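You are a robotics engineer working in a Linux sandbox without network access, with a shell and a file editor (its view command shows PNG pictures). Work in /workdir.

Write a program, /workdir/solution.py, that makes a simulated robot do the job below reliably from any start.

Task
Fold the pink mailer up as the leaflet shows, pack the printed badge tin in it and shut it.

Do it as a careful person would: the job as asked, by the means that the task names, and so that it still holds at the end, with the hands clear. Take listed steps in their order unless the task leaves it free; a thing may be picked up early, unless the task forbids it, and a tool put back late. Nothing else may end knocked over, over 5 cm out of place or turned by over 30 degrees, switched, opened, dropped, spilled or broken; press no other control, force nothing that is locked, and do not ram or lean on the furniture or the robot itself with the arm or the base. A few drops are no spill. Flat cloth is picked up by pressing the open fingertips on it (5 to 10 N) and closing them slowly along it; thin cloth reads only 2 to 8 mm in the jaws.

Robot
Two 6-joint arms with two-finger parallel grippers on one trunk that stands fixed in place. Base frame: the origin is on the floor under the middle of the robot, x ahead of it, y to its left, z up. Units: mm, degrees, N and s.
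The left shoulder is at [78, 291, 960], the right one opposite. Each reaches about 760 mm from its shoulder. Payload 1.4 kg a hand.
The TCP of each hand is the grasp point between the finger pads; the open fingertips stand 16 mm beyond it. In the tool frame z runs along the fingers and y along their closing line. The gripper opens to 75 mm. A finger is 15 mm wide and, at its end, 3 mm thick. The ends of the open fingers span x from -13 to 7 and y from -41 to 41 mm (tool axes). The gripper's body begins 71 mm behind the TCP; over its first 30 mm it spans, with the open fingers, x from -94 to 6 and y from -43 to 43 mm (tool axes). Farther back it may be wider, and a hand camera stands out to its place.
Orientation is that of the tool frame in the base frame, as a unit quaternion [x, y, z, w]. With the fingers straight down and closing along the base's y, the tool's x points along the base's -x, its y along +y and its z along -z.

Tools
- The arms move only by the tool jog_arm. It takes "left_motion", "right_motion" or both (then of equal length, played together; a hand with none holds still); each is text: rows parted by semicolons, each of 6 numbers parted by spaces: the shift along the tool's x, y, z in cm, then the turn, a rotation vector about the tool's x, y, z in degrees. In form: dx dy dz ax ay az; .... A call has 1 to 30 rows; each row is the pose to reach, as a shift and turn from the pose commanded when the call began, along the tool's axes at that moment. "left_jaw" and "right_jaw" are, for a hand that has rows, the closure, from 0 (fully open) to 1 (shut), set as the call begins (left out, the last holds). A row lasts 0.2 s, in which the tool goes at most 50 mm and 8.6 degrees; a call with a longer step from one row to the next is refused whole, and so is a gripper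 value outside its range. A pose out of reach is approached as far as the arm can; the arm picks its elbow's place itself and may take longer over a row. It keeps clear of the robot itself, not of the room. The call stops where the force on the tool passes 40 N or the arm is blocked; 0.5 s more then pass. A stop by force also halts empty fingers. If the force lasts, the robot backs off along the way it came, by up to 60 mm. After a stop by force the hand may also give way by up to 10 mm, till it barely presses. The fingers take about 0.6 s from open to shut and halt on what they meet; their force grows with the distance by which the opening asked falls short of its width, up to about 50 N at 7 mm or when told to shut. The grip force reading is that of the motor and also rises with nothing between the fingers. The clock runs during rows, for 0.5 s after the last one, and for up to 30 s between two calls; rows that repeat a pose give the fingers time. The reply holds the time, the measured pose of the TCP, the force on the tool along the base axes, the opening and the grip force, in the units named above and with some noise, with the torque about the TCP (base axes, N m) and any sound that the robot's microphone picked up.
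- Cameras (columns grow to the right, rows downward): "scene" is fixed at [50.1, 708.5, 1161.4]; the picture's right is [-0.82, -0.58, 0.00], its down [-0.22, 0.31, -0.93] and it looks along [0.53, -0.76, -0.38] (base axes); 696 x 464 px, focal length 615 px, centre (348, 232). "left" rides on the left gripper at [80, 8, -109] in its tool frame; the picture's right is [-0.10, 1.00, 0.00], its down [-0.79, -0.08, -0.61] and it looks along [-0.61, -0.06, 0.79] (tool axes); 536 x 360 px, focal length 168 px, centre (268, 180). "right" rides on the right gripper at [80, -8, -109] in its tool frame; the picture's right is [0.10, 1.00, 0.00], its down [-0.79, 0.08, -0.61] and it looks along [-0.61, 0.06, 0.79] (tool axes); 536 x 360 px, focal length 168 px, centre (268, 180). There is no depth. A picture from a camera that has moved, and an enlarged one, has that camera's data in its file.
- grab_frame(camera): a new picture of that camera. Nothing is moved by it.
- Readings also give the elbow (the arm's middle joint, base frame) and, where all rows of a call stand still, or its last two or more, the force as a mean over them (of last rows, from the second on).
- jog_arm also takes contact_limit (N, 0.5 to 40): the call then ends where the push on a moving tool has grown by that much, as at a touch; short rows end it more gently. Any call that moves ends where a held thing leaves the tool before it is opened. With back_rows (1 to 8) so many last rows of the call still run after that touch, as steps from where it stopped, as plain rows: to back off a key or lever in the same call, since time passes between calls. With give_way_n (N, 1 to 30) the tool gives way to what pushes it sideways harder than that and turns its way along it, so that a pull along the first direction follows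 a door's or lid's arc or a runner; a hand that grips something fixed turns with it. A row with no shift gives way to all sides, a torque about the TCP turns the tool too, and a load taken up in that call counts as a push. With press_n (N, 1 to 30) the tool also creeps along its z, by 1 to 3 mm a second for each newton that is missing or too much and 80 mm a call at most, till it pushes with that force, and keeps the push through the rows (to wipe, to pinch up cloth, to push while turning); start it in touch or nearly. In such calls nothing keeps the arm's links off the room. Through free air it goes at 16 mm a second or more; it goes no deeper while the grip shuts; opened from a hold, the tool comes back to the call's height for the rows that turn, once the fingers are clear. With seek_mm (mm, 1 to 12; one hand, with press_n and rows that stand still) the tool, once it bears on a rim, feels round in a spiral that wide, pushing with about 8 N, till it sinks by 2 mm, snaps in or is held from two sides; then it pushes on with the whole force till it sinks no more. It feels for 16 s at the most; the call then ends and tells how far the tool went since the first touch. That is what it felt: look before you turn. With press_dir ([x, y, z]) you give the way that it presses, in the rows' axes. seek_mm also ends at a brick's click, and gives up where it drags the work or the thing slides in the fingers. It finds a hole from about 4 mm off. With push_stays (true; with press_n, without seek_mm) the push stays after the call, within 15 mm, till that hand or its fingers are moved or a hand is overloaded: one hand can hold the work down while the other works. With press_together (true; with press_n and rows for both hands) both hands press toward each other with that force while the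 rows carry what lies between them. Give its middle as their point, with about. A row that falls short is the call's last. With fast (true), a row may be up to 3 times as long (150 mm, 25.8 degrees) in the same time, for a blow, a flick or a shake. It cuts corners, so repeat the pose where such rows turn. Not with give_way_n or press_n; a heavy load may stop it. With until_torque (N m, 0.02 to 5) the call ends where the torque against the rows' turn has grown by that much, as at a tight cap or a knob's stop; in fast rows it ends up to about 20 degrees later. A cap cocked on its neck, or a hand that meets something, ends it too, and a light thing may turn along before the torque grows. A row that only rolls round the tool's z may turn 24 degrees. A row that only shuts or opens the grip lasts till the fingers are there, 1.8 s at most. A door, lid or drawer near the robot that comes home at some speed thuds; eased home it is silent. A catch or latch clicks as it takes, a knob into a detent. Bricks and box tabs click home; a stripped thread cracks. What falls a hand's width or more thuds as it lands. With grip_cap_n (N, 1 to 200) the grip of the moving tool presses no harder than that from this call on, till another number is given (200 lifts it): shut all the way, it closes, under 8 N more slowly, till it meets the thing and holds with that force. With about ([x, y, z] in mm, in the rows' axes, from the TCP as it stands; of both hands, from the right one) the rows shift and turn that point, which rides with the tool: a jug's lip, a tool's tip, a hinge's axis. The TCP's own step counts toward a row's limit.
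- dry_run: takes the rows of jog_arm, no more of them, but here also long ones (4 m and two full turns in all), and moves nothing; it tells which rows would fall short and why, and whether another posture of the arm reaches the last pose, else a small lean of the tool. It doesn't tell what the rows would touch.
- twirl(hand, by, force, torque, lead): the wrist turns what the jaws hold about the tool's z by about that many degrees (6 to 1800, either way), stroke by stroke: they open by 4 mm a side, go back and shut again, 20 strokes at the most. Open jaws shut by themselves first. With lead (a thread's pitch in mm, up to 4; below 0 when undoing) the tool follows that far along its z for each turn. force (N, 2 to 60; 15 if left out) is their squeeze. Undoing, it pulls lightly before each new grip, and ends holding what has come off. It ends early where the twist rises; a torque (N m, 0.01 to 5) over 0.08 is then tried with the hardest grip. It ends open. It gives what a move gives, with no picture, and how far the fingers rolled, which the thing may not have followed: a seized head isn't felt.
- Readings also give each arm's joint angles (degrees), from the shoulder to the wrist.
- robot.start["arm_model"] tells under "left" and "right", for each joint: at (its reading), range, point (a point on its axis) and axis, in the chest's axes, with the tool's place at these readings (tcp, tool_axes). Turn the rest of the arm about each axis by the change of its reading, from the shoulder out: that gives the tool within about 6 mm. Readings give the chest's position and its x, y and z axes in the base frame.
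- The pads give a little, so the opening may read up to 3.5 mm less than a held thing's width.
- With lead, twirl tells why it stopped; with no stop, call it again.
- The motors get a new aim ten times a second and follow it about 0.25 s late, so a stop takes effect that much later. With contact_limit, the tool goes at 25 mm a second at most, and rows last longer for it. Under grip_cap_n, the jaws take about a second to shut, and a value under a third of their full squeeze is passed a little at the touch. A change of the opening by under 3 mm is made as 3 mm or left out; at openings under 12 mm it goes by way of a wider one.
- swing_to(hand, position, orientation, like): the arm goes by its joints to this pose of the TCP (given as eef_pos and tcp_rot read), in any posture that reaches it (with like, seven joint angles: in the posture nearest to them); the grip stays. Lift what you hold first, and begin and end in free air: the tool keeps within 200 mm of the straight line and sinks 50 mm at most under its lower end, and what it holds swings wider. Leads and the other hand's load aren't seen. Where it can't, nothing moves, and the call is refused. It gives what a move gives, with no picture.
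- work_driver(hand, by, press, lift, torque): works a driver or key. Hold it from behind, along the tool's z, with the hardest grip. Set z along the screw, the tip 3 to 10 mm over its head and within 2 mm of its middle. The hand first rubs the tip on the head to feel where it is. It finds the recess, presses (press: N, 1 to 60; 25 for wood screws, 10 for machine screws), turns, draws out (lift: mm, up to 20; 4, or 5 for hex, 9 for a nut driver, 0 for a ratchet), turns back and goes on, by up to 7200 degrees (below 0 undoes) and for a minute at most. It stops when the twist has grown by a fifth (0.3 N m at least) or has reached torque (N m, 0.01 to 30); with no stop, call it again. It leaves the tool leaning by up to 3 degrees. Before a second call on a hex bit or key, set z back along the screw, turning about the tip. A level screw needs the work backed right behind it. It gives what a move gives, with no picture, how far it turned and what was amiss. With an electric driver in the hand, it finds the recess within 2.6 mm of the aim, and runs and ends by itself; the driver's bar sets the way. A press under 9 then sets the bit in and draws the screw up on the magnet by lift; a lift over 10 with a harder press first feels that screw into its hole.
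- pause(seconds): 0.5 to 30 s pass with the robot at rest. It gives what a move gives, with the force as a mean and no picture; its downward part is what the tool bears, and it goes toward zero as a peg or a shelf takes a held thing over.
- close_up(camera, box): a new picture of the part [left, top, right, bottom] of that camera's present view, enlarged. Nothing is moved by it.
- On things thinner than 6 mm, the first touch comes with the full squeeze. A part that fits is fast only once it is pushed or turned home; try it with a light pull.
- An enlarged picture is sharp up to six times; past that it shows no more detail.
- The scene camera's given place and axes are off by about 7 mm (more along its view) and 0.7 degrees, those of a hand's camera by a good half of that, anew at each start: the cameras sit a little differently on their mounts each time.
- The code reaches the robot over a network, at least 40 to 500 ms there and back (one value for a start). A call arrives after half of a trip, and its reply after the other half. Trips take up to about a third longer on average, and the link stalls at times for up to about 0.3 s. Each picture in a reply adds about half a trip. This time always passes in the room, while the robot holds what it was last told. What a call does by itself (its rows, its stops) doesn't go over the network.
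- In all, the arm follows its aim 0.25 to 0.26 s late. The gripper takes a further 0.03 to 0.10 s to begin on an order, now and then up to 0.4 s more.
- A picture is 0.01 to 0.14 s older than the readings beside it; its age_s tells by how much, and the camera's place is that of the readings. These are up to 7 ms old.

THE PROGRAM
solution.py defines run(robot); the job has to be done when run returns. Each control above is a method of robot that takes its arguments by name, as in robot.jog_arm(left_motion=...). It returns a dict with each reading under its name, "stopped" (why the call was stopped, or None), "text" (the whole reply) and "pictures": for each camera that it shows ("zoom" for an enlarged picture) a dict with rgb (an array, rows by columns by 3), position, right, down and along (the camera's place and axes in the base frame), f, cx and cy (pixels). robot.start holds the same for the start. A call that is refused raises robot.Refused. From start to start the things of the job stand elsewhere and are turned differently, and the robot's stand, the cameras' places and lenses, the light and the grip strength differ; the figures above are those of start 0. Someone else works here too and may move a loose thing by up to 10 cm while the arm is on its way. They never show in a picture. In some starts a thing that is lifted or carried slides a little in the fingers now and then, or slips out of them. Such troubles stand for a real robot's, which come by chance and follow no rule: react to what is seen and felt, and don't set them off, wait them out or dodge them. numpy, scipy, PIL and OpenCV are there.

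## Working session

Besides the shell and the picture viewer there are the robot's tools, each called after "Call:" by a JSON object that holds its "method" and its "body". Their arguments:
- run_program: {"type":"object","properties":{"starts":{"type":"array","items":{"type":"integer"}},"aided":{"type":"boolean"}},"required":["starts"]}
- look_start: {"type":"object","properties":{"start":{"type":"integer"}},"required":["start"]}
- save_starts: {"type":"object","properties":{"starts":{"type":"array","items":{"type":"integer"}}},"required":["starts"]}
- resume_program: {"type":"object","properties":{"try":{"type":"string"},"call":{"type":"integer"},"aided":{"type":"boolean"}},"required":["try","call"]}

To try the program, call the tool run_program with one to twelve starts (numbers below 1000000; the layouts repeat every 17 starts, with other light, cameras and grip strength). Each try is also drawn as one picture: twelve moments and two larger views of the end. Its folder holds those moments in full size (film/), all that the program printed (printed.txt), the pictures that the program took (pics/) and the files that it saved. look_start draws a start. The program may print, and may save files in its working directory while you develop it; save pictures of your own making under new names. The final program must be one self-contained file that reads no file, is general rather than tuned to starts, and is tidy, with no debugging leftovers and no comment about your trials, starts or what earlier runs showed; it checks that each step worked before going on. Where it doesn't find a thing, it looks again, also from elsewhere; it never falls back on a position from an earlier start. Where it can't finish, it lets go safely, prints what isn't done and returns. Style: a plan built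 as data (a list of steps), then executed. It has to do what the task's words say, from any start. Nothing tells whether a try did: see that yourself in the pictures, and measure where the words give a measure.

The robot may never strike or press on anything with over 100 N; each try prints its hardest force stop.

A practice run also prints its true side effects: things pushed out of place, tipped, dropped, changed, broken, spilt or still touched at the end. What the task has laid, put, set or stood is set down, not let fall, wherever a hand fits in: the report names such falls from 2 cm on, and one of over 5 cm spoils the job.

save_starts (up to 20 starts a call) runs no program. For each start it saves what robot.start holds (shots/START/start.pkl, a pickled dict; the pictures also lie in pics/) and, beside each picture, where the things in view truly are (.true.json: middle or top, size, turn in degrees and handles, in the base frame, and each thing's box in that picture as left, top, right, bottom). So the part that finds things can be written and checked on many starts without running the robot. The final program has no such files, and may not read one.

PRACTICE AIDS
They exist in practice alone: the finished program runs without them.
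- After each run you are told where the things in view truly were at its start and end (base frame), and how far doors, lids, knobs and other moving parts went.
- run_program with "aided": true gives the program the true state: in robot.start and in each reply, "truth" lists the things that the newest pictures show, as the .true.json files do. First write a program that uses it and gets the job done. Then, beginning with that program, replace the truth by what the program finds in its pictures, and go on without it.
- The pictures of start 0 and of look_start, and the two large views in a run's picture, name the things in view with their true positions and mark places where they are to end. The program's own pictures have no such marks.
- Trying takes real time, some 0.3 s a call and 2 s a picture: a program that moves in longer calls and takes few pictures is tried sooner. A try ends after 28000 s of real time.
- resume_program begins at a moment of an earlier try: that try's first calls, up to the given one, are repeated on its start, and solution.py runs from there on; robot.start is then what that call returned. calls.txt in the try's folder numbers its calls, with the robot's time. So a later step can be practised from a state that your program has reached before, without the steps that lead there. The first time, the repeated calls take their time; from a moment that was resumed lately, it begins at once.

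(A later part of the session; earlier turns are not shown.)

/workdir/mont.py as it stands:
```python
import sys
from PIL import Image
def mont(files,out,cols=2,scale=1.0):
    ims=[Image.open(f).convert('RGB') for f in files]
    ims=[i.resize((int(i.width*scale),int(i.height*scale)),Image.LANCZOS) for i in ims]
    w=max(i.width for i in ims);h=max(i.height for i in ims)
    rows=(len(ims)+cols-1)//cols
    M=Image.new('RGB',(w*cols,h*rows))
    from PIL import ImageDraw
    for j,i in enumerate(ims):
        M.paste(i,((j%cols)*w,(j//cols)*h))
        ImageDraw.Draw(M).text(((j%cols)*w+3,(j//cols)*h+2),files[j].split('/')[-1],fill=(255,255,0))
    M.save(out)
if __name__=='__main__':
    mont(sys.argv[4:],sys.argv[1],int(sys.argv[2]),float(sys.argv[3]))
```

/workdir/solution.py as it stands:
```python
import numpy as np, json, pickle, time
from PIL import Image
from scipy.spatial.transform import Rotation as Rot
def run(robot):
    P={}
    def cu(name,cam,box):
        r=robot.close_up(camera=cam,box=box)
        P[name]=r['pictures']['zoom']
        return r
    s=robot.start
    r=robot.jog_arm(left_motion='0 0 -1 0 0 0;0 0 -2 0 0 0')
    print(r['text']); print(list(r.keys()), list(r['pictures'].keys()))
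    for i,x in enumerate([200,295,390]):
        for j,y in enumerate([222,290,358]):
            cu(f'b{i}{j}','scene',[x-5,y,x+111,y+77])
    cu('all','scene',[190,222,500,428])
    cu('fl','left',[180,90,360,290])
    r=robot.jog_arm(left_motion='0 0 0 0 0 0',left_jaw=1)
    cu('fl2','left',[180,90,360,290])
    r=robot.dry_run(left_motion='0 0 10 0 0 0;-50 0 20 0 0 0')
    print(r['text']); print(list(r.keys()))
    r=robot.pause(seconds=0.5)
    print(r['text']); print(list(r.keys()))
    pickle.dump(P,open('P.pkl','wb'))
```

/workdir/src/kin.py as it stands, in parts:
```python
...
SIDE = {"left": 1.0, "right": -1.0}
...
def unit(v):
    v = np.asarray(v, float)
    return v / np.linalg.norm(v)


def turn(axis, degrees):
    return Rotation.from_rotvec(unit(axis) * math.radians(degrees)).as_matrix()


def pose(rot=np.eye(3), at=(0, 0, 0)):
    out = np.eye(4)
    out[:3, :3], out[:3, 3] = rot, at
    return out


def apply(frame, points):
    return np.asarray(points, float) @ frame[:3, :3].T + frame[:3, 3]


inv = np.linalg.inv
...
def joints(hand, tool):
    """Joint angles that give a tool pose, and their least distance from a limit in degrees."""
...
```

```bash
cd /workdir; cat > src/dev.py <<'E'
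import pickle
from PIL import Image
np.set_printoptions(precision=1,suppress=True,linewidth=200)
def between(a,b,t):
    r=Rotation.from_matrix(a[:3,:3].T@b[:3,:3]).as_rotvec()
    return pose(a[:3,:3]@Rotation.from_rotvec(r*t).as_matrix(),a[:3,3]*(1-t)+b[:3,3]*t)
def gap(a,b):
    return np.linalg.norm(a[:3,3]-b[:3,3]),np.degrees(Rotation.from_matrix(a[:3,:3].T@b[:3,:3]).magnitude())
class Dev:
    def __init__(s,robot):
        s.r=robot; s.last=robot.start; s.P={}; s.T={}; s.n=0; s.f=open('log.txt','w')
        s.cmd={h:s.read(h) for h in SIDE}; s.take(robot.start); s.n=0
    def log(s,*a): print(f'[{s.n}]',*a,file=s.f,flush=True)
    def take(s,r):
        s.n+=1
        if 'left_eef_pos' in r: s.last=r
        for t in (r.get('truth') or []): s.T[t['name'].replace('pink mailer ','')]=dict(t,n=s.n)
        if r.get('stopped'): s.log('STOPPED',r['stopped'])
        for l in r['text'].split('\n'):
            if 'reach' in l or 'sound' in l or 'heard' in l: s.log(l)
        return r
    def read(s,h):
        return pose(Rotation.from_quat(s.last[h+'_tcp_rot']).as_matrix(),s.last[h+'_eef_pos'])
    def swing(s,h,T):
        s.take(s.r.swing_to(hand=h,position=T[:3,3].tolist(),orientation=Rotation.from_matrix(T[:3,:3]).as_quat().tolist()))
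        s.cmd[h]=T
    def go(s,left=None,right=None,mm=30,deg=8,lj=None,rj=None,**kw):
        paths={h:([p] if isinstance(p,np.ndarray) else list(p)) for h,p in (('left',left),('right',right)) if p is not None}
        jaw={'left':lj,'right':rj}
        for h in SIDE:
            if jaw[h] is not None and h not in paths: paths[h]=[s.cmd[h]]
        n=max(map(len,paths.values()))
        for h in paths: paths[h]=[s.cmd[h]]+paths[h]+[paths[h][-1]]*(n-len(paths[h]))
        rows={h:[] for h in paths}
        for i in range(n):
            k=max(1,max(int(np.ceil(max(np.divide(gap(p[i],p[i+1]),(mm,deg))))) for p in paths.values()))
            for h,p in paths.items(): rows[h]+=[between(p[i],p[i+1],(j+1)/k) for j in range(k)]
        N=len(rows[h])
        for a in range(0,N,30):
            args=dict(kw)
            for h in rows:
                D=[inv(s.cmd[h])@T for T in rows[h][a:a+30]]
                args[h+'_motion']=';'.join(' '.join(f'{v:.4f}' for v in [*d[:3,3]/10,*Rotation.from_matrix(d[:3,:3]).as_rotvec(degrees=True)]) for d in D)
                if jaw[h] is not None: args[h+'_jaw']=jaw[h]
                s.cmd[h]=rows[h][a:a+30][-1]
            r=s.take(s.r.jog_arm(**args))
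            if r['stopped']: break
        return r
    def st(s,h,tag=''):
        a=s.read(h);c=s.cmd[h]
        s.log(tag,h,'cmd',c[:3,3],'err',a[:3,3]-c[:3,3],Rotation.from_matrix(a[:3,:3]@c[:3,:3].T).as_rotvec(degrees=True),'F',s.last[h+'_wrist_force'],'gap',s.last[h+'_finger_gap'],'dq',np.delete(s.last[h+'_joint angles'],2)-joints(h,c)[0])
    def pic(s,name,cam,box=None):
        r=s.take(s.r.close_up(camera=cam,box=[int(v) for v in box]) if box is not None else s.r.grab_frame(camera=cam))
        p=dict(list(r['pictures'].values())[0]); p['read']={h:s.read(h) for h in SIDE}; p['truth']=dict(s.T); p['cmd']=dict(s.cmd);p['last']={k:v for k,v in s.last.items() if k not in('pictures','truth')}
        Image.fromarray(p['rgb']).save(name+'.png'); pickle.dump(p,open(name+'.pkl','wb'))
        return p
    def zoom(s,name,at,size):
        p=s.scene; d=np.asarray(at)-p['position']; z=d@p['along']
        u=p['cx']+p['f']*(d@p['right'])/z; v=p['cy']+p['f']*(d@p['down'])/z; w=min(size*p['f']/z/2,347)
        u=np.clip(u,w,696-w);v=np.clip(v,w*2/3,464-w*2/3)
        return s.pic(name,'scene',[u-w,v-w*2/3,u+w,v+w*2/3])
    def angles(s,tag=''):
        m=s.T['pink mailer']
        s.log(tag,'BOX',m['centre'],m['yaw'],m['tilt'],{k:v['now'] for k,v in s.T.items() if 'now' in v and v['n']>=s.n-1 and abs(v['now'])>0.4})
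E
cat > mk.sh <<'E'
#!/bin/bash
cd /workdir; cat src/kin.py src/dev.py "$@" > solution.py; python3 -m py_compile solution.py
E
chmod +x mk.sh; mkdir -p exp; cat > exp/e1.py <<'E'
def run(robot):
    d=Dev(robot); d.scene=robot.start['pictures']['scene']
    at=np.array([400,400,980.]); v=unit(at-d.scene['position'])
    y=-v; z=unit(-Z-y*(y@-Z)); R=np.column_stack([np.cross(y,z),y,z])
    for nm,roll in (('y',0),('xp',90),('xm',-90)):
        T=pose(R@turn(Z,roll),at)
        d.log(joints('left',T))
        d.go(left=T,lj=0); d.st('left')
        d.zoom(nm+'_open',apply(T,[-20,0,-70]),330)
        d.zoom(nm+'_opent',apply(T,[0,0,-20]),130)
        if nm!='xm':
            d.go(left=[T,T,T],lj=1)
            d.zoom(nm+'_shut',apply(T,[0,0,-20]),130)
    d.pic('h1','left'); d.pic('h2','left',[190,110,370,230])
    d.go(left=[T,T,T],lj=0)
    d.pic('h3','left'); d.pic('h4','left',[190,110,370,230])
E
./mk.sh exp/e1.py
```

```text
(no output)
```

Call:
{"method": "run_program", "body": {"starts": [9], "aided": true}}

```text
start 9: the program ran to its end; ended at 26 s after 18 calls; force stops 0; side effects: none; picture: runs/004_start9/film.png
truly, at the start (base frame, mm): pink mailer middle [460.0, 217.0, 741.0], turned -99.0 degrees; printed badge tin middle [510.0, -37.0, 752.0], turned -32.0 degrees; pink mailer inside top [463.0, 216.0, 743.0], turned -99.0 degrees; pink mailer front wall middle [378.0, 230.0, 741.0], turned to 0.0 degrees (shut 90.0, open 0.0); pink mailer left front ear middle [397.0, 343.0, 741.0], turned to -0.0 degrees (shut 90.0, open 0.0); pink mailer right front ear middle [360.0, 117.0, 741.0], turned to -0.0 degrees (shut 90.0, open 0.0); pink mailer left outer wall middle [479.0, 336.0, 741.0], turned to -0.0 degrees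 (shut 90.0, open 0.0); pink mailer right outer wall middle [440.0, 99.0, 741.0], turned to -0.0 degrees (shut 90.0, open 0.0); pink mailer left wall top middle [484.0, 365.0, 741.0], turned to 0.0 degrees (shut 90.0, open 0.0); pink mailer right wall top middle [435.0, 69.0, 741.0], turned to 0.0 degrees (shut 90.0, open 0.0); pink mailer left inner wall middle [488.0, 394.0, 741.0], turned to 0.0 degrees (shut 90.0, open 0.0); pink mailer back wall middle [542.0, 204.0, 741.0], turned to -0.0 degrees (shut 90.0, open 0.0); pink mailer right inner wall middle [431.0, 40.0, 741.0], turned to 0.0 degrees (shut 90.0, open 0.0); pink mailer left back ear middle [559.0, 317.0, 741.0], turned to 0.0 degrees (shut 90.0, open 0.0); pink mailer right back ear middle [522.0, 91.0, 741.0], turned to 0.0 degrees (shut 90.0, open 0.0); pink mailer lid middle [622.0, 191.0, 741.0], turned to -0.0 degrees (shut 90.0, open 0.0)
truly, at the end (base frame, mm): pink mailer middle [460.0, 217.0, 741.0], turned -99.0 degrees; printed badge tin middle [510.0, -37.0, 752.0], turned -32.0 degrees; pink mailer inside top [463.0, 216.0, 743.0], turned -99.0 degrees; pink mailer left front ear middle [397.0, 343.0, 741.0], turned to -0.0 degrees (shut 90.0, open 0.0); pink mailer left inner wall middle [488.0, 394.0, 741.0], turned to 0.0 degrees (shut 90.0, open 0.0); pink mailer left wall top middle [484.0, 365.0, 741.0], turned to 0.0 degrees (shut 90.0, open 0.0); pink mailer left outer wall middle [479.0, 336.0, 741.0], turned to -0.0 degrees (shut 90.0, open 0.0); pink mailer front wall middle [378.0, 230.0, 741.0], turned to 0.0 degrees (shut 90.0, open 0.0); pink mailer left back ear middle [559.0, 317.0, 741.0], turned to 0.0 degrees (shut 90.0, open 0.0); pink mailer back wall middle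 [542.0, 204.0, 741.0], turned to -0.0 degrees (shut 90.0, open 0.0); pink mailer left lid wing middle [639.0, 290.0, 741.0], turned to 0.0 degrees (shut 90.0, open 0.0); pink mailer right front ear middle [360.0, 117.0, 741.0], turned to -0.0 degrees (shut 90.0, open 0.0); pink mailer right outer wall middle [440.0, 99.0, 741.0], turned to -0.0 degrees (shut 90.0, open 0.0); pink mailer lid middle [622.0, 191.0, 741.0], turned to -0.0 degrees (shut 90.0, open 0.0); pink mailer right back ear middle [522.0, 91.0, 741.0], turned to 0.0 degrees (shut 90.0, open 0.0); pink mailer right wall top middle [435.0, 69.0, 741.0], turned to 0.0 degrees (shut 90.0, open 0.0)
truly, parts that move: pink mailer front wall turns from 90 (shut) to 0 (open) degrees: 0 at the start, 0 to 0 on the way, 0 at the end; pink mailer left front ear turns from 90 (shut) to 0 (open) degrees: -0 at the start, -0 to -0 on the way, -0 at the end; pink mailer right front ear turns from 90 (shut) to 0 (open) degrees: -0 at the start, -0 to -0 on the way, -0 at the end; pink mailer left outer wall turns from 90 (shut) to 0 (open) degrees: -0 at the start, -0 to -0 on the way, -0 at the end; pink mailer right outer wall turns from 90 (shut) to 0 (open) degrees: -0 at the start, -0 to -0 on the way, -0 at the end; pink mailer left wall top turns from 90 (shut) to 0 (open) degrees: 0 at the start, 0 to 0 on the way, 0 at the end; pink mailer right wall top turns from 90 (shut) to 0 (open) degrees: 0 at the start, 0 to 0 on the way, 0 at the end; pink mailer left inner wall turns from 90 (shut) to 0 (open) degrees: 0 at the start, 0 to 0 on the way, 0 at the end
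```

```bash
cd /workdir; R=runs/004_start9; cat $R/log.txt; python3 mont.py tmp/a.png 2 1 $R/y_open.png $R/y_opent.png $R/xp_open.png $R/xp_shut.png $R/xm_open.png $R/h2.png
```

```text
[0] (array([ -3.9,  28.7,  73.3,  80.4, 118.8,   4.8]), np.float64(7.62302535337335))
[1]  left cmd [400. 400. 980.] err [-1.4 -2.1  1.4] [-0.6  0.2  0.2] F [-5.4, -0.2, -2.2] gap 75.0 dq [ 0.1 -0.1 -0.4  0.7 -0.6  0.2]
[5] (array([  2.8,  20.9,  89.4,  75.7, 118.3, -77.5]), np.float64(12.301772480905015))
[6]  left cmd [400. 400. 980.] err [ 0.8  1.1 -3. ] [0.1 0.6 0.7] F [4.1, -0.3, 1.4] gap 74.5 dq [-0.1  1.  -0.6  0.3  0.1  0.4]
[10] (array([ -9.6,  17.1,  84.7,  77.3, 118.9,  88.3]), np.float64(10.655774516355734))
[11]  left cmd [400. 400. 980.] err [ 0.1 -1.8 -2.2] [-0.4  0.5 -0.5] F [4.5, -0.2, 1.3] gap 74.8 dq [ 0.2  0.4 -0.1  0.2 -0.3 -0.3]
```

View /workdir/tmp/a.png

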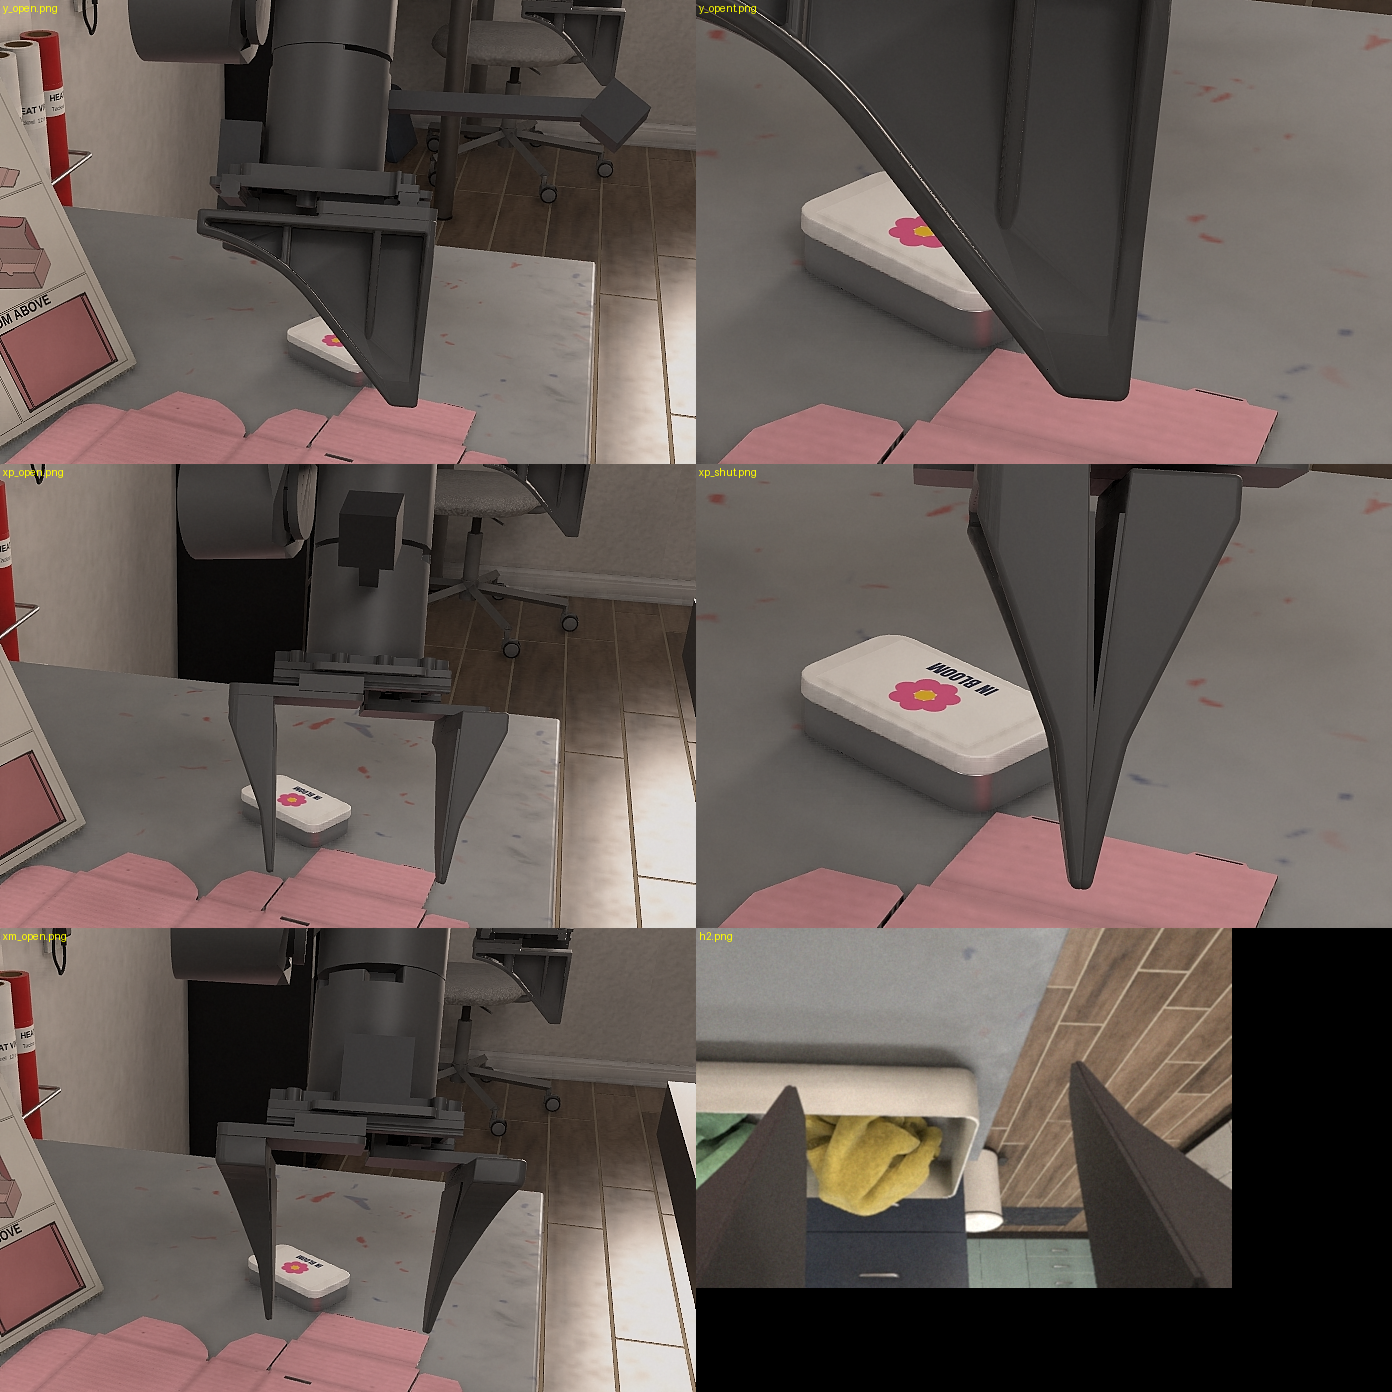

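```bash
cd /workdir; cat >> src/dev.py <<'E'
def tool(tip,z,x,off=(0,0,16)):
    z=unit(z); x=unit(np.asarray(x,float)-z*(z@np.asarray(x,float))); R=np.column_stack([x,np.cross(z,x),z])
    return pose(R,np.asarray(tip,float)-R@off)
def boxframe(d):
    m=d.T['pink mailer']; return pose(turn(Z,m['yaw']),[m['centre'][0],m['centre'][1],740])
def sn(a): return math.sin(math.radians(a))
def cs(a): return math.cos(math.radians(a))
E
cat > exp/e2.py <<'E'
def run(robot):
    d=Dev(robot); d.scene=robot.start['pictures']['scene']; B=boxframe(d)
    Rr=lambda p:B@tool(p,[-sn(25),0,-cs(25)],-Y)
    L=lambda p:B@tool(p,[0,sn(20),-cs(20)],-X)
    d.log(joints('left',L([-70,-125,0])),joints('right',Rr([60,30,0])))
    d.go(left=L([-70,-128,60]),right=Rr([60,30,60]),lj=1,rj=1); d.st('left');d.st('right')
    d.pic('l0','left');d.pic('r0','right')
    for z in (20,10,5,0,-5,-10,-15):
        d.go(left=L([-70,-128,max(z,-5)]),right=Rr([60,30,z]),mm=10); d.st('left',z);d.st('right',z)
    for y in (-120,-112,-106,-100,-94):
        d.go(left=L([-70,y,-5]),mm=4); d.st('left',y)
    d.zoom('a0',apply(B,[-70,-109,10]),200); d.pic('l1','left');d.angles()
    for z in (3,8,15,22):
        d.go(left=L([-70,-94,z]),mm=3); d.st('left',z)
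        d.pic(f'l2_{z}','left');d.angles()
E
./mk.sh exp/e2.py
```

```text
(no output)
```

Call:
{"method": "run_program", "body": {"starts": [10], "aided": true}}

```text
start 10: the program ran to its end; ended at 31 s after 25 calls; force stops 0; side effects: shop mailer is still touched; picture: runs/005_start10/film.png
truly, at the start (base frame, mm): pink mailer middle [350.0, 52.0, 741.0], turned -93.0 degrees; printed badge tin middle [387.0, -255.0, 752.0], turned 137.0 degrees; pink mailer inside top [354.0, 52.0, 743.0], turned -93.0 degrees; pink mailer front wall middle [267.0, 56.0, 741.0], turned to 0.0 degrees (shut 90.0, open 0.0); pink mailer right inner wall middle [341.0, -127.0, 741.0], turned to 0.0 degrees (shut 90.0, open 0.0); pink mailer left outer wall middle [356.0, 172.0, 741.0], turned to -0.0 degrees (shut 90.0, open 0.0); pink mailer left front ear middle [274.0, 171.0, 741.0], turned to -0.0 degrees (shut 90.0, open 0.0); pink mailer right wall top middle [343.0, -98.0, 741.0], turned to 0.0 degrees (shut 90.0, open 0.0); pink mailer back wall middle [433.0, 48.0, 741.0], turned to -0.0 degrees (shut 90.0, open 0.0); pink mailer left wall top middle [357.0, 202.0, 741.0], turned to 0.0 degrees (shut 90.0, open 0.0); pink mailer right outer wall middle [344.0, -68.0, 741.0], turned to -0.0 degrees (shut 90.0, open 0.0); pink mailer left back ear middle [437.0, 163.0, 741.0], turned to 0.0 degrees (shut 90.0, open 0.0); pink mailer right front ear middle [263.0, -58.0, 741.0], turned to -0.0 degrees (shut 90.0, open 0.0); pink mailer left inner wall middle [359.0, 231.0, 741.0], turned to 0.0 degrees (shut 90.0, open 0.0); pink mailer right back ear middle [426.0, -66.0, 741.0], turned to 0.0 degrees (shut 90.0, open 0.0); pink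 mailer lid middle [514.0, 44.0, 741.0], turned to -0.0 degrees (shut 90.0, open 0.0)
truly, at the end (base frame, mm): pink mailer middle [350.0, 52.0, 741.0], turned -93.0 degrees; printed badge tin middle [387.0, -255.0, 752.0], turned 137.0 degrees; pink mailer inside top [354.0, 52.0, 743.0], turned -93.0 degrees; pink mailer right outer wall middle [344.0, -68.0, 741.0], turned to 0.0 degrees (shut 90.0, open 0.0); pink mailer right back ear middle [426.0, -66.0, 741.0], turned to 0.0 degrees (shut 90.0, open 0.0); pink mailer left front ear middle [274.0, 171.0, 742.0], turned to -0.0 degrees (shut 90.0, open 0.0); pink mailer right wall top middle [343.0, -98.0, 741.0], turned to 0.0 degrees (shut 90.0, open 0.0); pink mailer front wall middle [267.0, 56.0, 742.0], turned to -0.0 degrees (shut 90.0, open 0.0); pink mailer right inner wall middle [341.0, -127.0, 741.0], turned to 0.0 degrees (shut 90.0, open 0.0); pink mailer back wall middle [433.0, 48.0, 741.0], turned to 0.0 degrees (shut 90.0, open 0.0); pink mailer left outer wall middle [356.0, 172.0, 742.0], turned to -0.0 degrees (shut 90.0, open 0.0); pink mailer right front ear middle [263.0, -58.0, 741.0], turned to 0.0 degrees (shut 90.0, open 0.0); pink mailer left wall top middle [357.0, 202.0, 741.0], turned to 0.0 degrees (shut 90.0, open 0.0); pink mailer right lid wing middle [511.0, -57.0, 741.0], turned to 0.0 degrees (shut 90.0, open 0.0); pink mailer left inner wall middle [359.0, 231.0, 741.0], turned to 0.0 degrees (shut 90.0, open 0.0); pink mailer lid middle [514.0, 44.0, 741.0], turned to -0.0 degrees (shut 90.0, open 0.0)
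truly, parts that move: pink mailer front wall turns from 90 (shut) to 0 (open) degrees: 0 at the start, 0 to 0 on the way, -0 at the end; pink mailer right inner wall turns from 90 (shut) to 0 (open) degrees: 0 at the start, 0 to 0 on the way, 0 at the end; pink mailer left outer wall turns from 90 (shut) to 0 (open) degrees: -0 at the start, -0 to -0 on the way, -0 at the end; pink mailer left front ear turns from 90 (shut) to 0 (open) degrees: -0 at the start, -0 to -0 on the way, -0 at the end; pink mailer right wall top turns from 90 (shut) to 0 (open) degrees: 0 at the start, 0 to 0 on the way, 0 at the end; pink mailer back wall turns from 90 (shut) to 0 (open) degrees: -0 at the start, -0 to -0 on the way, 0 at the end; pink mailer left wall top turns from 90 (shut) to 0 (open) degrees: 0 at the start, 0 to 0 on the way, 0 at the end; pink mailer right outer wall turns from 90 (shut) to 0 (open) degrees: -0 at the start, -0 to -0 on the way, 0 at the end
```

```bash
cd /workdir; R=$(ls -d runs/* | tail -1); cat $R/log.txt; python3 mont.py tmp/a.png 2 1 $R/l0.png $R/r0.png $R/a0.png $R/l2_22.png
```

```text
[0] (array([ 63.8,  19.6, 147. ,   3.3, 107.4, -30.7]), np.float64(27.956591021468057)) (array([ 30.6,  45.5, 100.1,  19.9,  69.4,  36.3]), np.float64(67.3988825437563))
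[1] left hand out of reach, approached as far as the arm can: row 11 (row 11: the arm would meet the robot's body; short by 10.0 mm and 5.0 degrees)
[1]  left cmd [220.4 128.9 815. ] err [13.6 -6.1 17.6] [-1.9  2.6 13. ] F [1.7, -3.4, 1.5] gap 0.0 dq [-5.1  1.7 -8.6  8.9 -2.1  8.7]
[1]  right cmd [376.5 -16.2 814.5] err [ -1.3 -17.4  16. ] [-2.2 -0.8  0.4] F [-3.4, -2.1, 1.3] gap 0.0 dq [-1.2 -3.4  0.7  3.8  1.8 -2.2]
[4] 20 left cmd [220.4 128.9 775. ] err [13.2 -9.9 21.4] [-2.8  2.4 12.4] F [-0.7, 0.1, 2.0] gap 0.0 dq [-4.5 -1.2 -8.  10.3 -2.   8.7]
[4] 20 right cmd [376.5 -16.2 774.5] err [  0.6 -16.1  18.1] [-2.2 -0.9  0.3] F [-1.9, -1.3, 2.0] gap 0.0 dq [-1.1 -3.7  0.7  3.9  1.9 -2.1]
[5] 10 left cmd [220.4 128.9 765. ] err [ 13.  -10.1  21.1] [-2.7  2.3 12.4] F [0.7, 0.8, 2.6] gap 0.0 dq [-4.5 -1.5 -7.8 10.6 -2.   8.7]
[5] 10 right cmd [376.5 -16.2 764.5] err [  0.3 -17.   17.6] [-2.3 -0.7  0.2] F [0.7, 0.2, 2.5] gap 0.0 dq [-1.2 -3.7  0.9  4.   1.8 -2.1]
[6] 5 left cmd [220.4 128.9 760. ] err [ 13.  -10.7  21.7] [-2.7  2.4 12.3] F [0.9, -1.0, 1.6] gap 0.0 dq [-4.4 -1.9 -7.9 10.9 -2.   8.7]
[6] 5 right cmd [376.5 -16.2 759.5] err [  0.7 -16.5  17.7] [-2.2 -0.9  0.3] F [1.1, 0.6, 1.3] gap 0.0 dq [-1.1 -3.8  1.   3.8  1.9 -2.1]
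[7] 0 left cmd [220.4 128.9 755. ] err [ 13.1 -10.9  21.7] [-2.7  2.4 12.3] F [1.1, 0.0, 0.7] gap 0.0 dq [-4.4 -2.  -7.9 11.1 -2.   8.7]
[7] 0 right cmd [376.5 -16.2 754.5] err [  0.3 -16.6  17.8] [-2.2 -0.8  0.4] F [0.6, 0.7, 1.1] gap 0.0 dq [-1.2 -3.9  1.2  3.8  1.8 -2.1]
[8] -5 left cmd [220.4 128.9 750. ] err [ 13.  -11.   20.7] [-2.7  2.4 12.3] F [0.4, -0.9, 1.2] gap 0.0 dq [-4.3 -2.1 -7.7 11.  -2.   8.8]
[8] -5 right cmd [376.5 -16.2 749.5] err [  0.5 -17.2  17.1] [-2.3 -0.7  0.2] F [1.4, -0.4, 2.2] gap 0.0 dq [-1.2 -3.9  1.3  3.7  1.8 -2.1]
[9] -10 left cmd [220.4 128.9 750. ] err [ 12.9 -10.9  20.7] [-2.7  2.4 12.3] F [0.3, -0.4, 1.9] gap 0.0 dq [-4.3 -2.1 -7.7 11.  -2.   8.8]
[9] -10 right cmd [376.5 -16.2 744.5] err [  0.1 -16.4  18.1] [-2.2 -0.8  0.4] F [2.2, 0.3, 1.3] gap 0.0 dq [-1.1 -3.9  1.4  3.7  1.8 -2.1]
[10] -15 left cmd [220.4 128.9 750. ] err [ 12.9 -10.9  20.7] [-2.7  2.4 12.3] F [0.8, 0.7, 2.0] gap 0.0 dq [-4.3 -2.1 -7.7 11.  -2.   8.8]
[10] -15 right cmd [376.5 -16.2 739.5] err [  0.9 -17.1  20. ] [-2.2 -0.7  0.2] F [-0.8, -1.3, 3.2] gap 0.0 dq [-1.3 -4.3  1.4  3.9  1.8 -2.1]
[11] -120 left cmd [228.4 128.5 750. ] err [ 9.4 -6.8 19.1] [-2.3  2.4 12.5] F [0.1, 1.4, 1.8] gap 0.0 dq [-3.8 -2.1 -6.9 10.9 -1.7  9.4]
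[12] -112 left cmd [236.4 128.1 750. ] err [ 8.3 -2.3 18.5] [-1.9  2.3 12.5] F [-2.2, 2.0, 2.1] gap 0.0 dq [-3.9 -2.2 -6.2 10.6 -1.4  9.5]
[13] -106 left cmd [242.3 127.7 750. ] err [ 8.6 -1.5 18.4] [-2.   2.1 12.5] F [-1.5, 1.3, 1.5] gap 0.0 dq [-3.7 -2.2 -6.1 10.5 -1.2  9.7]
[14] -100 left cmd [248.3 127.4 750. ] err [ 9.1  1.  18.8] [-1.7  2.  12.6] F [-3.1, 3.2, 2.8] gap 0.0 dq [-3.8 -2.3 -5.8 10.3 -1.   9.5]
[15] -94 left cmd [254.3 127.1 750. ] err [ 9.   1.5 19.1] [-1.8  1.9 12.6] F [-2.3, 1.6, 0.7] gap 0.0 dq [-3.8 -2.4 -5.7 10.3 -0.9  9.5]
[17]  BOX [350.0, 52.0, 741.0] -93.0 0 {}
[18] 3 left cmd [254.3 127.1 758. ] err [ 8.8  2.6 13.4] [-1.4  2.2 12.6] F [0.0, -0.1, -2.5] gap 0.0 dq [-3.8 -0.8 -5.9  9.3 -0.9  9.4]
[19]  BOX [350.0, 52.0, 741.0] -93.0 0 {}
[20] 8 left cmd [254.3 127.1 763. ] err [ 9.3  2.  13.2] [-1.4  2.2 12.6] F [-1.4, -0.1, -2.3] gap 0.0 dq [-3.9 -0.5 -6.1  9.  -0.9  9.4]
[21]  BOX [350.0, 52.0, 741.0] -93.0 0 {}
[22] 15 left cmd [254.3 127.1 770. ] err [10.1  2.7 13.6] [-1.4  2.2 12.6] F [-0.7, -0.6, -2.8] gap 0.0 dq [-4.1 -0.4 -6.1  9.  -0.9  9.1]
[23]  BOX [350.0, 52.0, 741.0] -93.0 0 {}
[24] 22 left cmd [254.3 127.1 777. ] err [ 9.7  3.7 13.2] [-1.3  2.1 12.6] F [-1.3, 0.8, -2.1] gap 0.0 dq [-4.2 -0.2 -6.   8.7 -0.9  9.1]
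[25]  BOX [350.0, 52.0, 741.0] -93.0 0 {}
```

View /workdir/tmp/a.png

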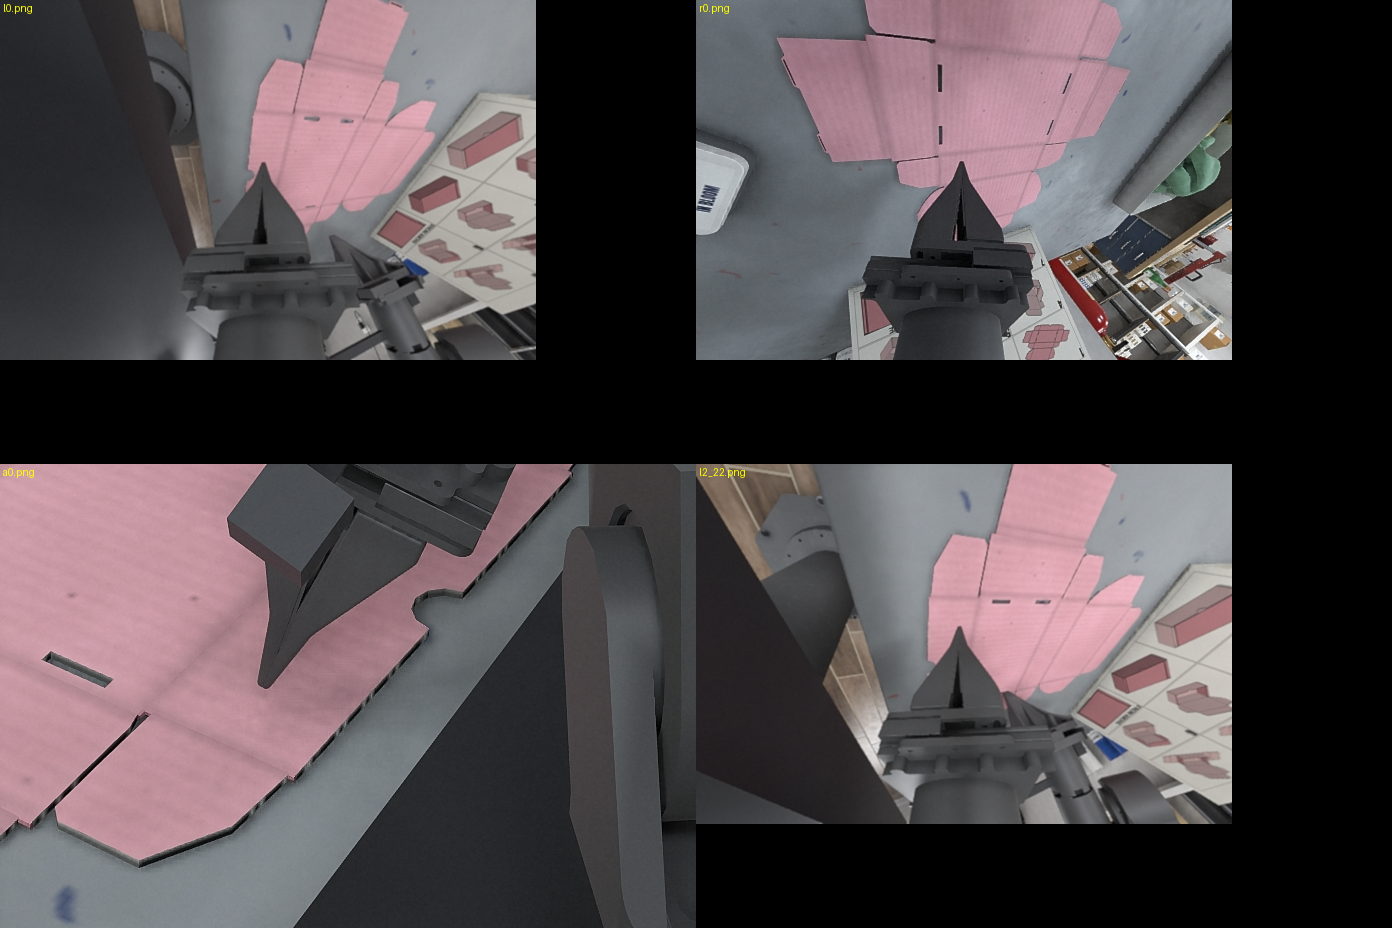

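```bash
cd /workdir; python3 - <<'E'
s=open('src/dev.py').read()
s=s.replace("""            if r['stopped']: break
""","""            if r['stopped'] or 'out of reach' in r['text']:
                for h in rows: s.cmd[h]=s.read(h)
                break
""")
s=s.replace("""'gap',s.last[h+'_finger_gap'],'dq',np.delete(s.last[h+'_joint angles'],2)-joints(h,c)[0])""","""'gap',s.last[h+'_finger_gap'])""")
s+='''
def tipst(d,B,h,tag=''):
    a=apply(inv(B)@d.read(h),[0,0,16]);c=apply(inv(B)@d.cmd[h],[0,0,16])
    d.log(tag,h[0],'cmd',c,'is',a,'F',B[:3,:3].T@d.last[h+'_wrist_force'],'gap',d.last[h+'_finger_gap'])
'''
open('src/dev.py','w').write(s)
E
cat > exp/e2.py <<'E'
def run(robot):
    d=Dev(robot); d.scene=robot.start['pictures']['scene']; B=boxframe(d)
    Rr=lambda p:B@tool(p,[-sn(25),0,-cs(25)],-Y)
    L=lambda p:B@tool(p,[0,sn(5),-cs(5)],-X)
    d.go(left=L([-70,-124,60]),right=Rr([60,20,60]),lj=1,rj=1); d.st('left');d.st('right')
    for z in (10,3,-3,-10,-20,-30):
        d.go(left=L([-70,-124,max(z,-8)]),right=Rr([60,20,z]),mm=10); tipst(d,B,'left');tipst(d,B,'right')
    for y in (-116,-108,-100,-92):
        d.go(left=L([-70,y,-8]),mm=4); tipst(d,B,'left')
    d.zoom('a0',apply(B,[-70,-109,10]),120); d.pic('l1','left',[218,130,318,197]);d.angles()
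    for z in (3,8,15,22):
        d.go(left=L([-70,-92,z]),mm=3); tipst(d,B,'left')
        d.zoom(f'a{z}',apply(B,[-70,-89,10]),220);d.angles()
E
./mk.sh exp/e2.py
```

```text
(no output)
```

Call:
{"method": "run_program", "body": {"starts": [10], "aided": true}}

```text
start 10: the program ran to its end; ended at 28 s after 21 calls; force stops 0; side effects: shop mailer is still touched; picture: runs/006_start10/film.png
truly, at the start (base frame, mm): pink mailer middle [350.0, 52.0, 741.0], turned -93.0 degrees; printed badge tin middle [387.0, -255.0, 752.0], turned 137.0 degrees; pink mailer inside top [354.0, 52.0, 743.0], turned -93.0 degrees; pink mailer front wall middle [267.0, 56.0, 741.0], turned to 0.0 degrees (shut 90.0, open 0.0); pink mailer right inner wall middle [341.0, -127.0, 741.0], turned to 0.0 degrees (shut 90.0, open 0.0); pink mailer left outer wall middle [356.0, 172.0, 741.0], turned to -0.0 degrees (shut 90.0, open 0.0); pink mailer left front ear middle [274.0, 171.0, 741.0], turned to -0.0 degrees (shut 90.0, open 0.0); pink mailer right wall top middle [343.0, -98.0, 741.0], turned to 0.0 degrees (shut 90.0, open 0.0); pink mailer back wall middle [433.0, 48.0, 741.0], turned to -0.0 degrees (shut 90.0, open 0.0); pink mailer left wall top middle [357.0, 202.0, 741.0], turned to 0.0 degrees (shut 90.0, open 0.0); pink mailer right outer wall middle [344.0, -68.0, 741.0], turned to -0.0 degrees (shut 90.0, open 0.0); pink mailer left back ear middle [437.0, 163.0, 741.0], turned to 0.0 degrees (shut 90.0, open 0.0); pink mailer right front ear middle [263.0, -58.0, 741.0], turned to -0.0 degrees (shut 90.0, open 0.0); pink mailer left inner wall middle [359.0, 231.0, 741.0], turned to 0.0 degrees (shut 90.0, open 0.0); pink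 mailer right back ear middle [426.0, -66.0, 741.0], turned to 0.0 degrees (shut 90.0, open 0.0); pink mailer lid middle [514.0, 44.0, 741.0], turned to -0.0 degrees (shut 90.0, open 0.0)
truly, at the end (base frame, mm): pink mailer middle [355.0, 63.0, 741.0], turned -95.0 degrees; printed badge tin middle [387.0, -255.0, 752.0], turned 137.0 degrees; pink mailer inside top [359.0, 63.0, 743.0], turned -95.0 degrees; pink mailer right outer wall middle [345.0, -57.0, 742.0], turned to 0.0 degrees (shut 90.0, open 0.0); pink mailer front wall middle [273.0, 70.0, 742.0], turned to 0.0 degrees (shut 90.0, open 0.0); pink mailer right back ear middle [427.0, -58.0, 742.0], turned to 0.0 degrees (shut 90.0, open 0.0); pink mailer left front ear middle [284.0, 184.0, 742.0], turned to 0.0 degrees (shut 90.0, open 0.0); pink mailer right wall top middle [343.0, -86.0, 742.0], turned to -0.0 degrees (shut 90.0, open 0.0); pink mailer back wall middle [438.0, 56.0, 741.0], turned to 0.0 degrees (shut 90.0, open 0.0); pink mailer right inner wall middle [340.0, -116.0, 742.0], turned to -0.0 degrees (shut 90.0, open 0.0); pink mailer right front ear middle [264.0, -44.0, 742.0], turned to 0.0 degrees (shut 90.0, open 0.0); pink mailer left outer wall middle [365.0, 183.0, 742.0], turned to 0.0 degrees (shut 90.0, open 0.0); pink mailer right lid wing middle [512.0, -52.0, 742.0], turned to 0.0 degrees (shut 90.0, open 0.0); pink mailer left wall top middle [368.0, 212.0, 742.0], turned to 0.0 degrees (shut 90.0, open 0.0); pink mailer lid middle [519.0, 49.0, 741.0], turned to 0.0 degrees (shut 90.0, open 0.0); pink mailer left inner wall middle [371.0, 242.0, 742.0], turned to 0.0 degrees (shut 90.0, open 0.0)
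truly, parts that move: pink mailer front wall turns from 90 (shut) to 0 (open) degrees: 0 at the start, 0 to 0 on the way, 0 at the end; pink mailer right inner wall turns from 90 (shut) to 0 (open) degrees: 0 at the start, 0 to 0 on the way, -0 at the end; pink mailer left outer wall turns from 90 (shut) to 0 (open) degrees: -0 at the start, -0 to -0 on the way, 0 at the end; pink mailer left front ear turns from 90 (shut) to 0 (open) degrees: -0 at the start, -0 to -0 on the way, 0 at the end; pink mailer right wall top turns from 90 (shut) to 0 (open) degrees: 0 at the start, 0 to 0 on the way, -0 at the end; pink mailer back wall turns from 90 (shut) to 0 (open) degrees: -0 at the start, -0 to -0 on the way, 0 at the end; pink mailer left wall top turns from 90 (shut) to 0 (open) degrees: 0 at the start, 0 to 0 on the way, 0 at the end; pink mailer right outer wall turns from 90 (shut) to 0 (open) degrees: -0 at the start, -0 to -0 on the way, 0 at the end
```

```bash
cd /workdir; R=$(ls -d runs/* | tail -1); cat $R/log.txt; python3 mont.py tmp/a.png 2 0.8 $R/a0.png $R/l1.png $R/a8.png $R/a22.png
```

```text
[1]  left cmd [228.4 128.5 815.9] err [ 0.5 -0.5  0.9] [-0.1  0.5  1.6] F [2.6, -2.2, 1.1] gap 0.0
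[1]  right cmd [366.5 -15.7 814.5] err [ 1.5 -2.9  3.4] [-0.3 -0.5  0.1] F [-3.5, -2.2, 1.4] gap 0.0
[2]  l cmd [ -70. -124.   10.] is [ -66.6 -121.9   14.1] F [-0.8  0.7  2.4] gap 0.0
[2]  r cmd [60. 20. 10.] is [60.1 25.3 15.9] F [-0.4 -0.   1.6] gap 0.0
[3]  l cmd [ -70. -124.    3.] is [ -67.3 -122.4    6.9] F [0.  1.  1.5] gap 0.0
[3]  r cmd [60. 20.  3.] is [60.6 24.5  8.5] F [ 2.1 -1.2  2.4] gap 0.0
[4]  l cmd [ -70. -124.   -3.] is [ -66.6 -121.7    0.9] F [-0.8 -0.4  2.3] gap 0.0
[4]  r cmd [60. 20. -3.] is [60.3 24.9  6. ] F [0.3 0.1 2.9] gap 0.0
[5]  l cmd [ -70. -124.   -8.] is [ -66.9 -121.8   -0.5] F [-0.  -1.4  7.6] gap 0.0
[5]  r cmd [ 60.  20. -10.] is [59.2 25.2  5.2] F [ 3.  -2.   6.1] gap 0.0
[6]  l cmd [ -70. -124.   -8.] is [ -66.9 -121.8   -0.5] F [-1.1 -0.9  7.2] gap 0.0
[6]  r cmd [ 60.  20. -20.] is [56.2 25.2  4.4] F [ 5.1 -3.5  9.9] gap 0.0
[7]  l cmd [ -70. -124.   -8.] is [ -66.9 -121.7   -0.5] F [-0.5 -1.4  6.5] gap 0.0
[7]  r cmd [ 60.  20. -30.] is [53.  26.2  3.6] F [ 5.5 -1.9 14.8] gap 0.0
[8]  l cmd [ -70. -116.   -8.] is [ -67.8 -120.6   -0.7] F [-0.6 -5.   8.9] gap 0.0
[9]  l cmd [ -70. -108.   -8.] is [ -67.8 -120.2   -0.7] F [ 0.3 -6.9  8.9] gap 0.0
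[10]  l cmd [ -70. -100.   -8.] is [ -67.9 -120.1   -0.6] F [ 1.2 -8.2 11.3] gap 0.0
[11]  l cmd [-70. -92.  -8.] is [ -67.7 -119.7   -0.8] F [ 1.9 -9.5 12.5] gap 0.0
[13]  BOX [351.0, 60.0, 741.0] -93.0 0 {}
[14]  l cmd [-70. -92.   3.] is [ -73.9 -104.4    1. ] F [-1.3 -2.5 -0.6] gap 0.0
[15]  BOX [355.0, 62.0, 741.0] -94.0 0 {}
[16]  l cmd [-70. -92.   8.] is [ -73.3 -100.8    3.9] F [ 0.1 -0.9 -1.7] gap 0.0
[17]  BOX [355.0, 63.0, 741.0] -95.0 0 {}
[18]  l cmd [-70. -92.  15.] is [-71.2 -96.5  10.5] F [ 0.7 -0.9 -2.3] gap 0.0
[19]  BOX [355.0, 63.0, 741.0] -95.0 0 {}
[20]  l cmd [-70. -92.  22.] is [-71.1 -96.4  17.8] F [ 0.1 -0.7 -2. ] gap 0.0
[21]  BOX [355.0, 63.0, 741.0] -95.0 0 {}
```

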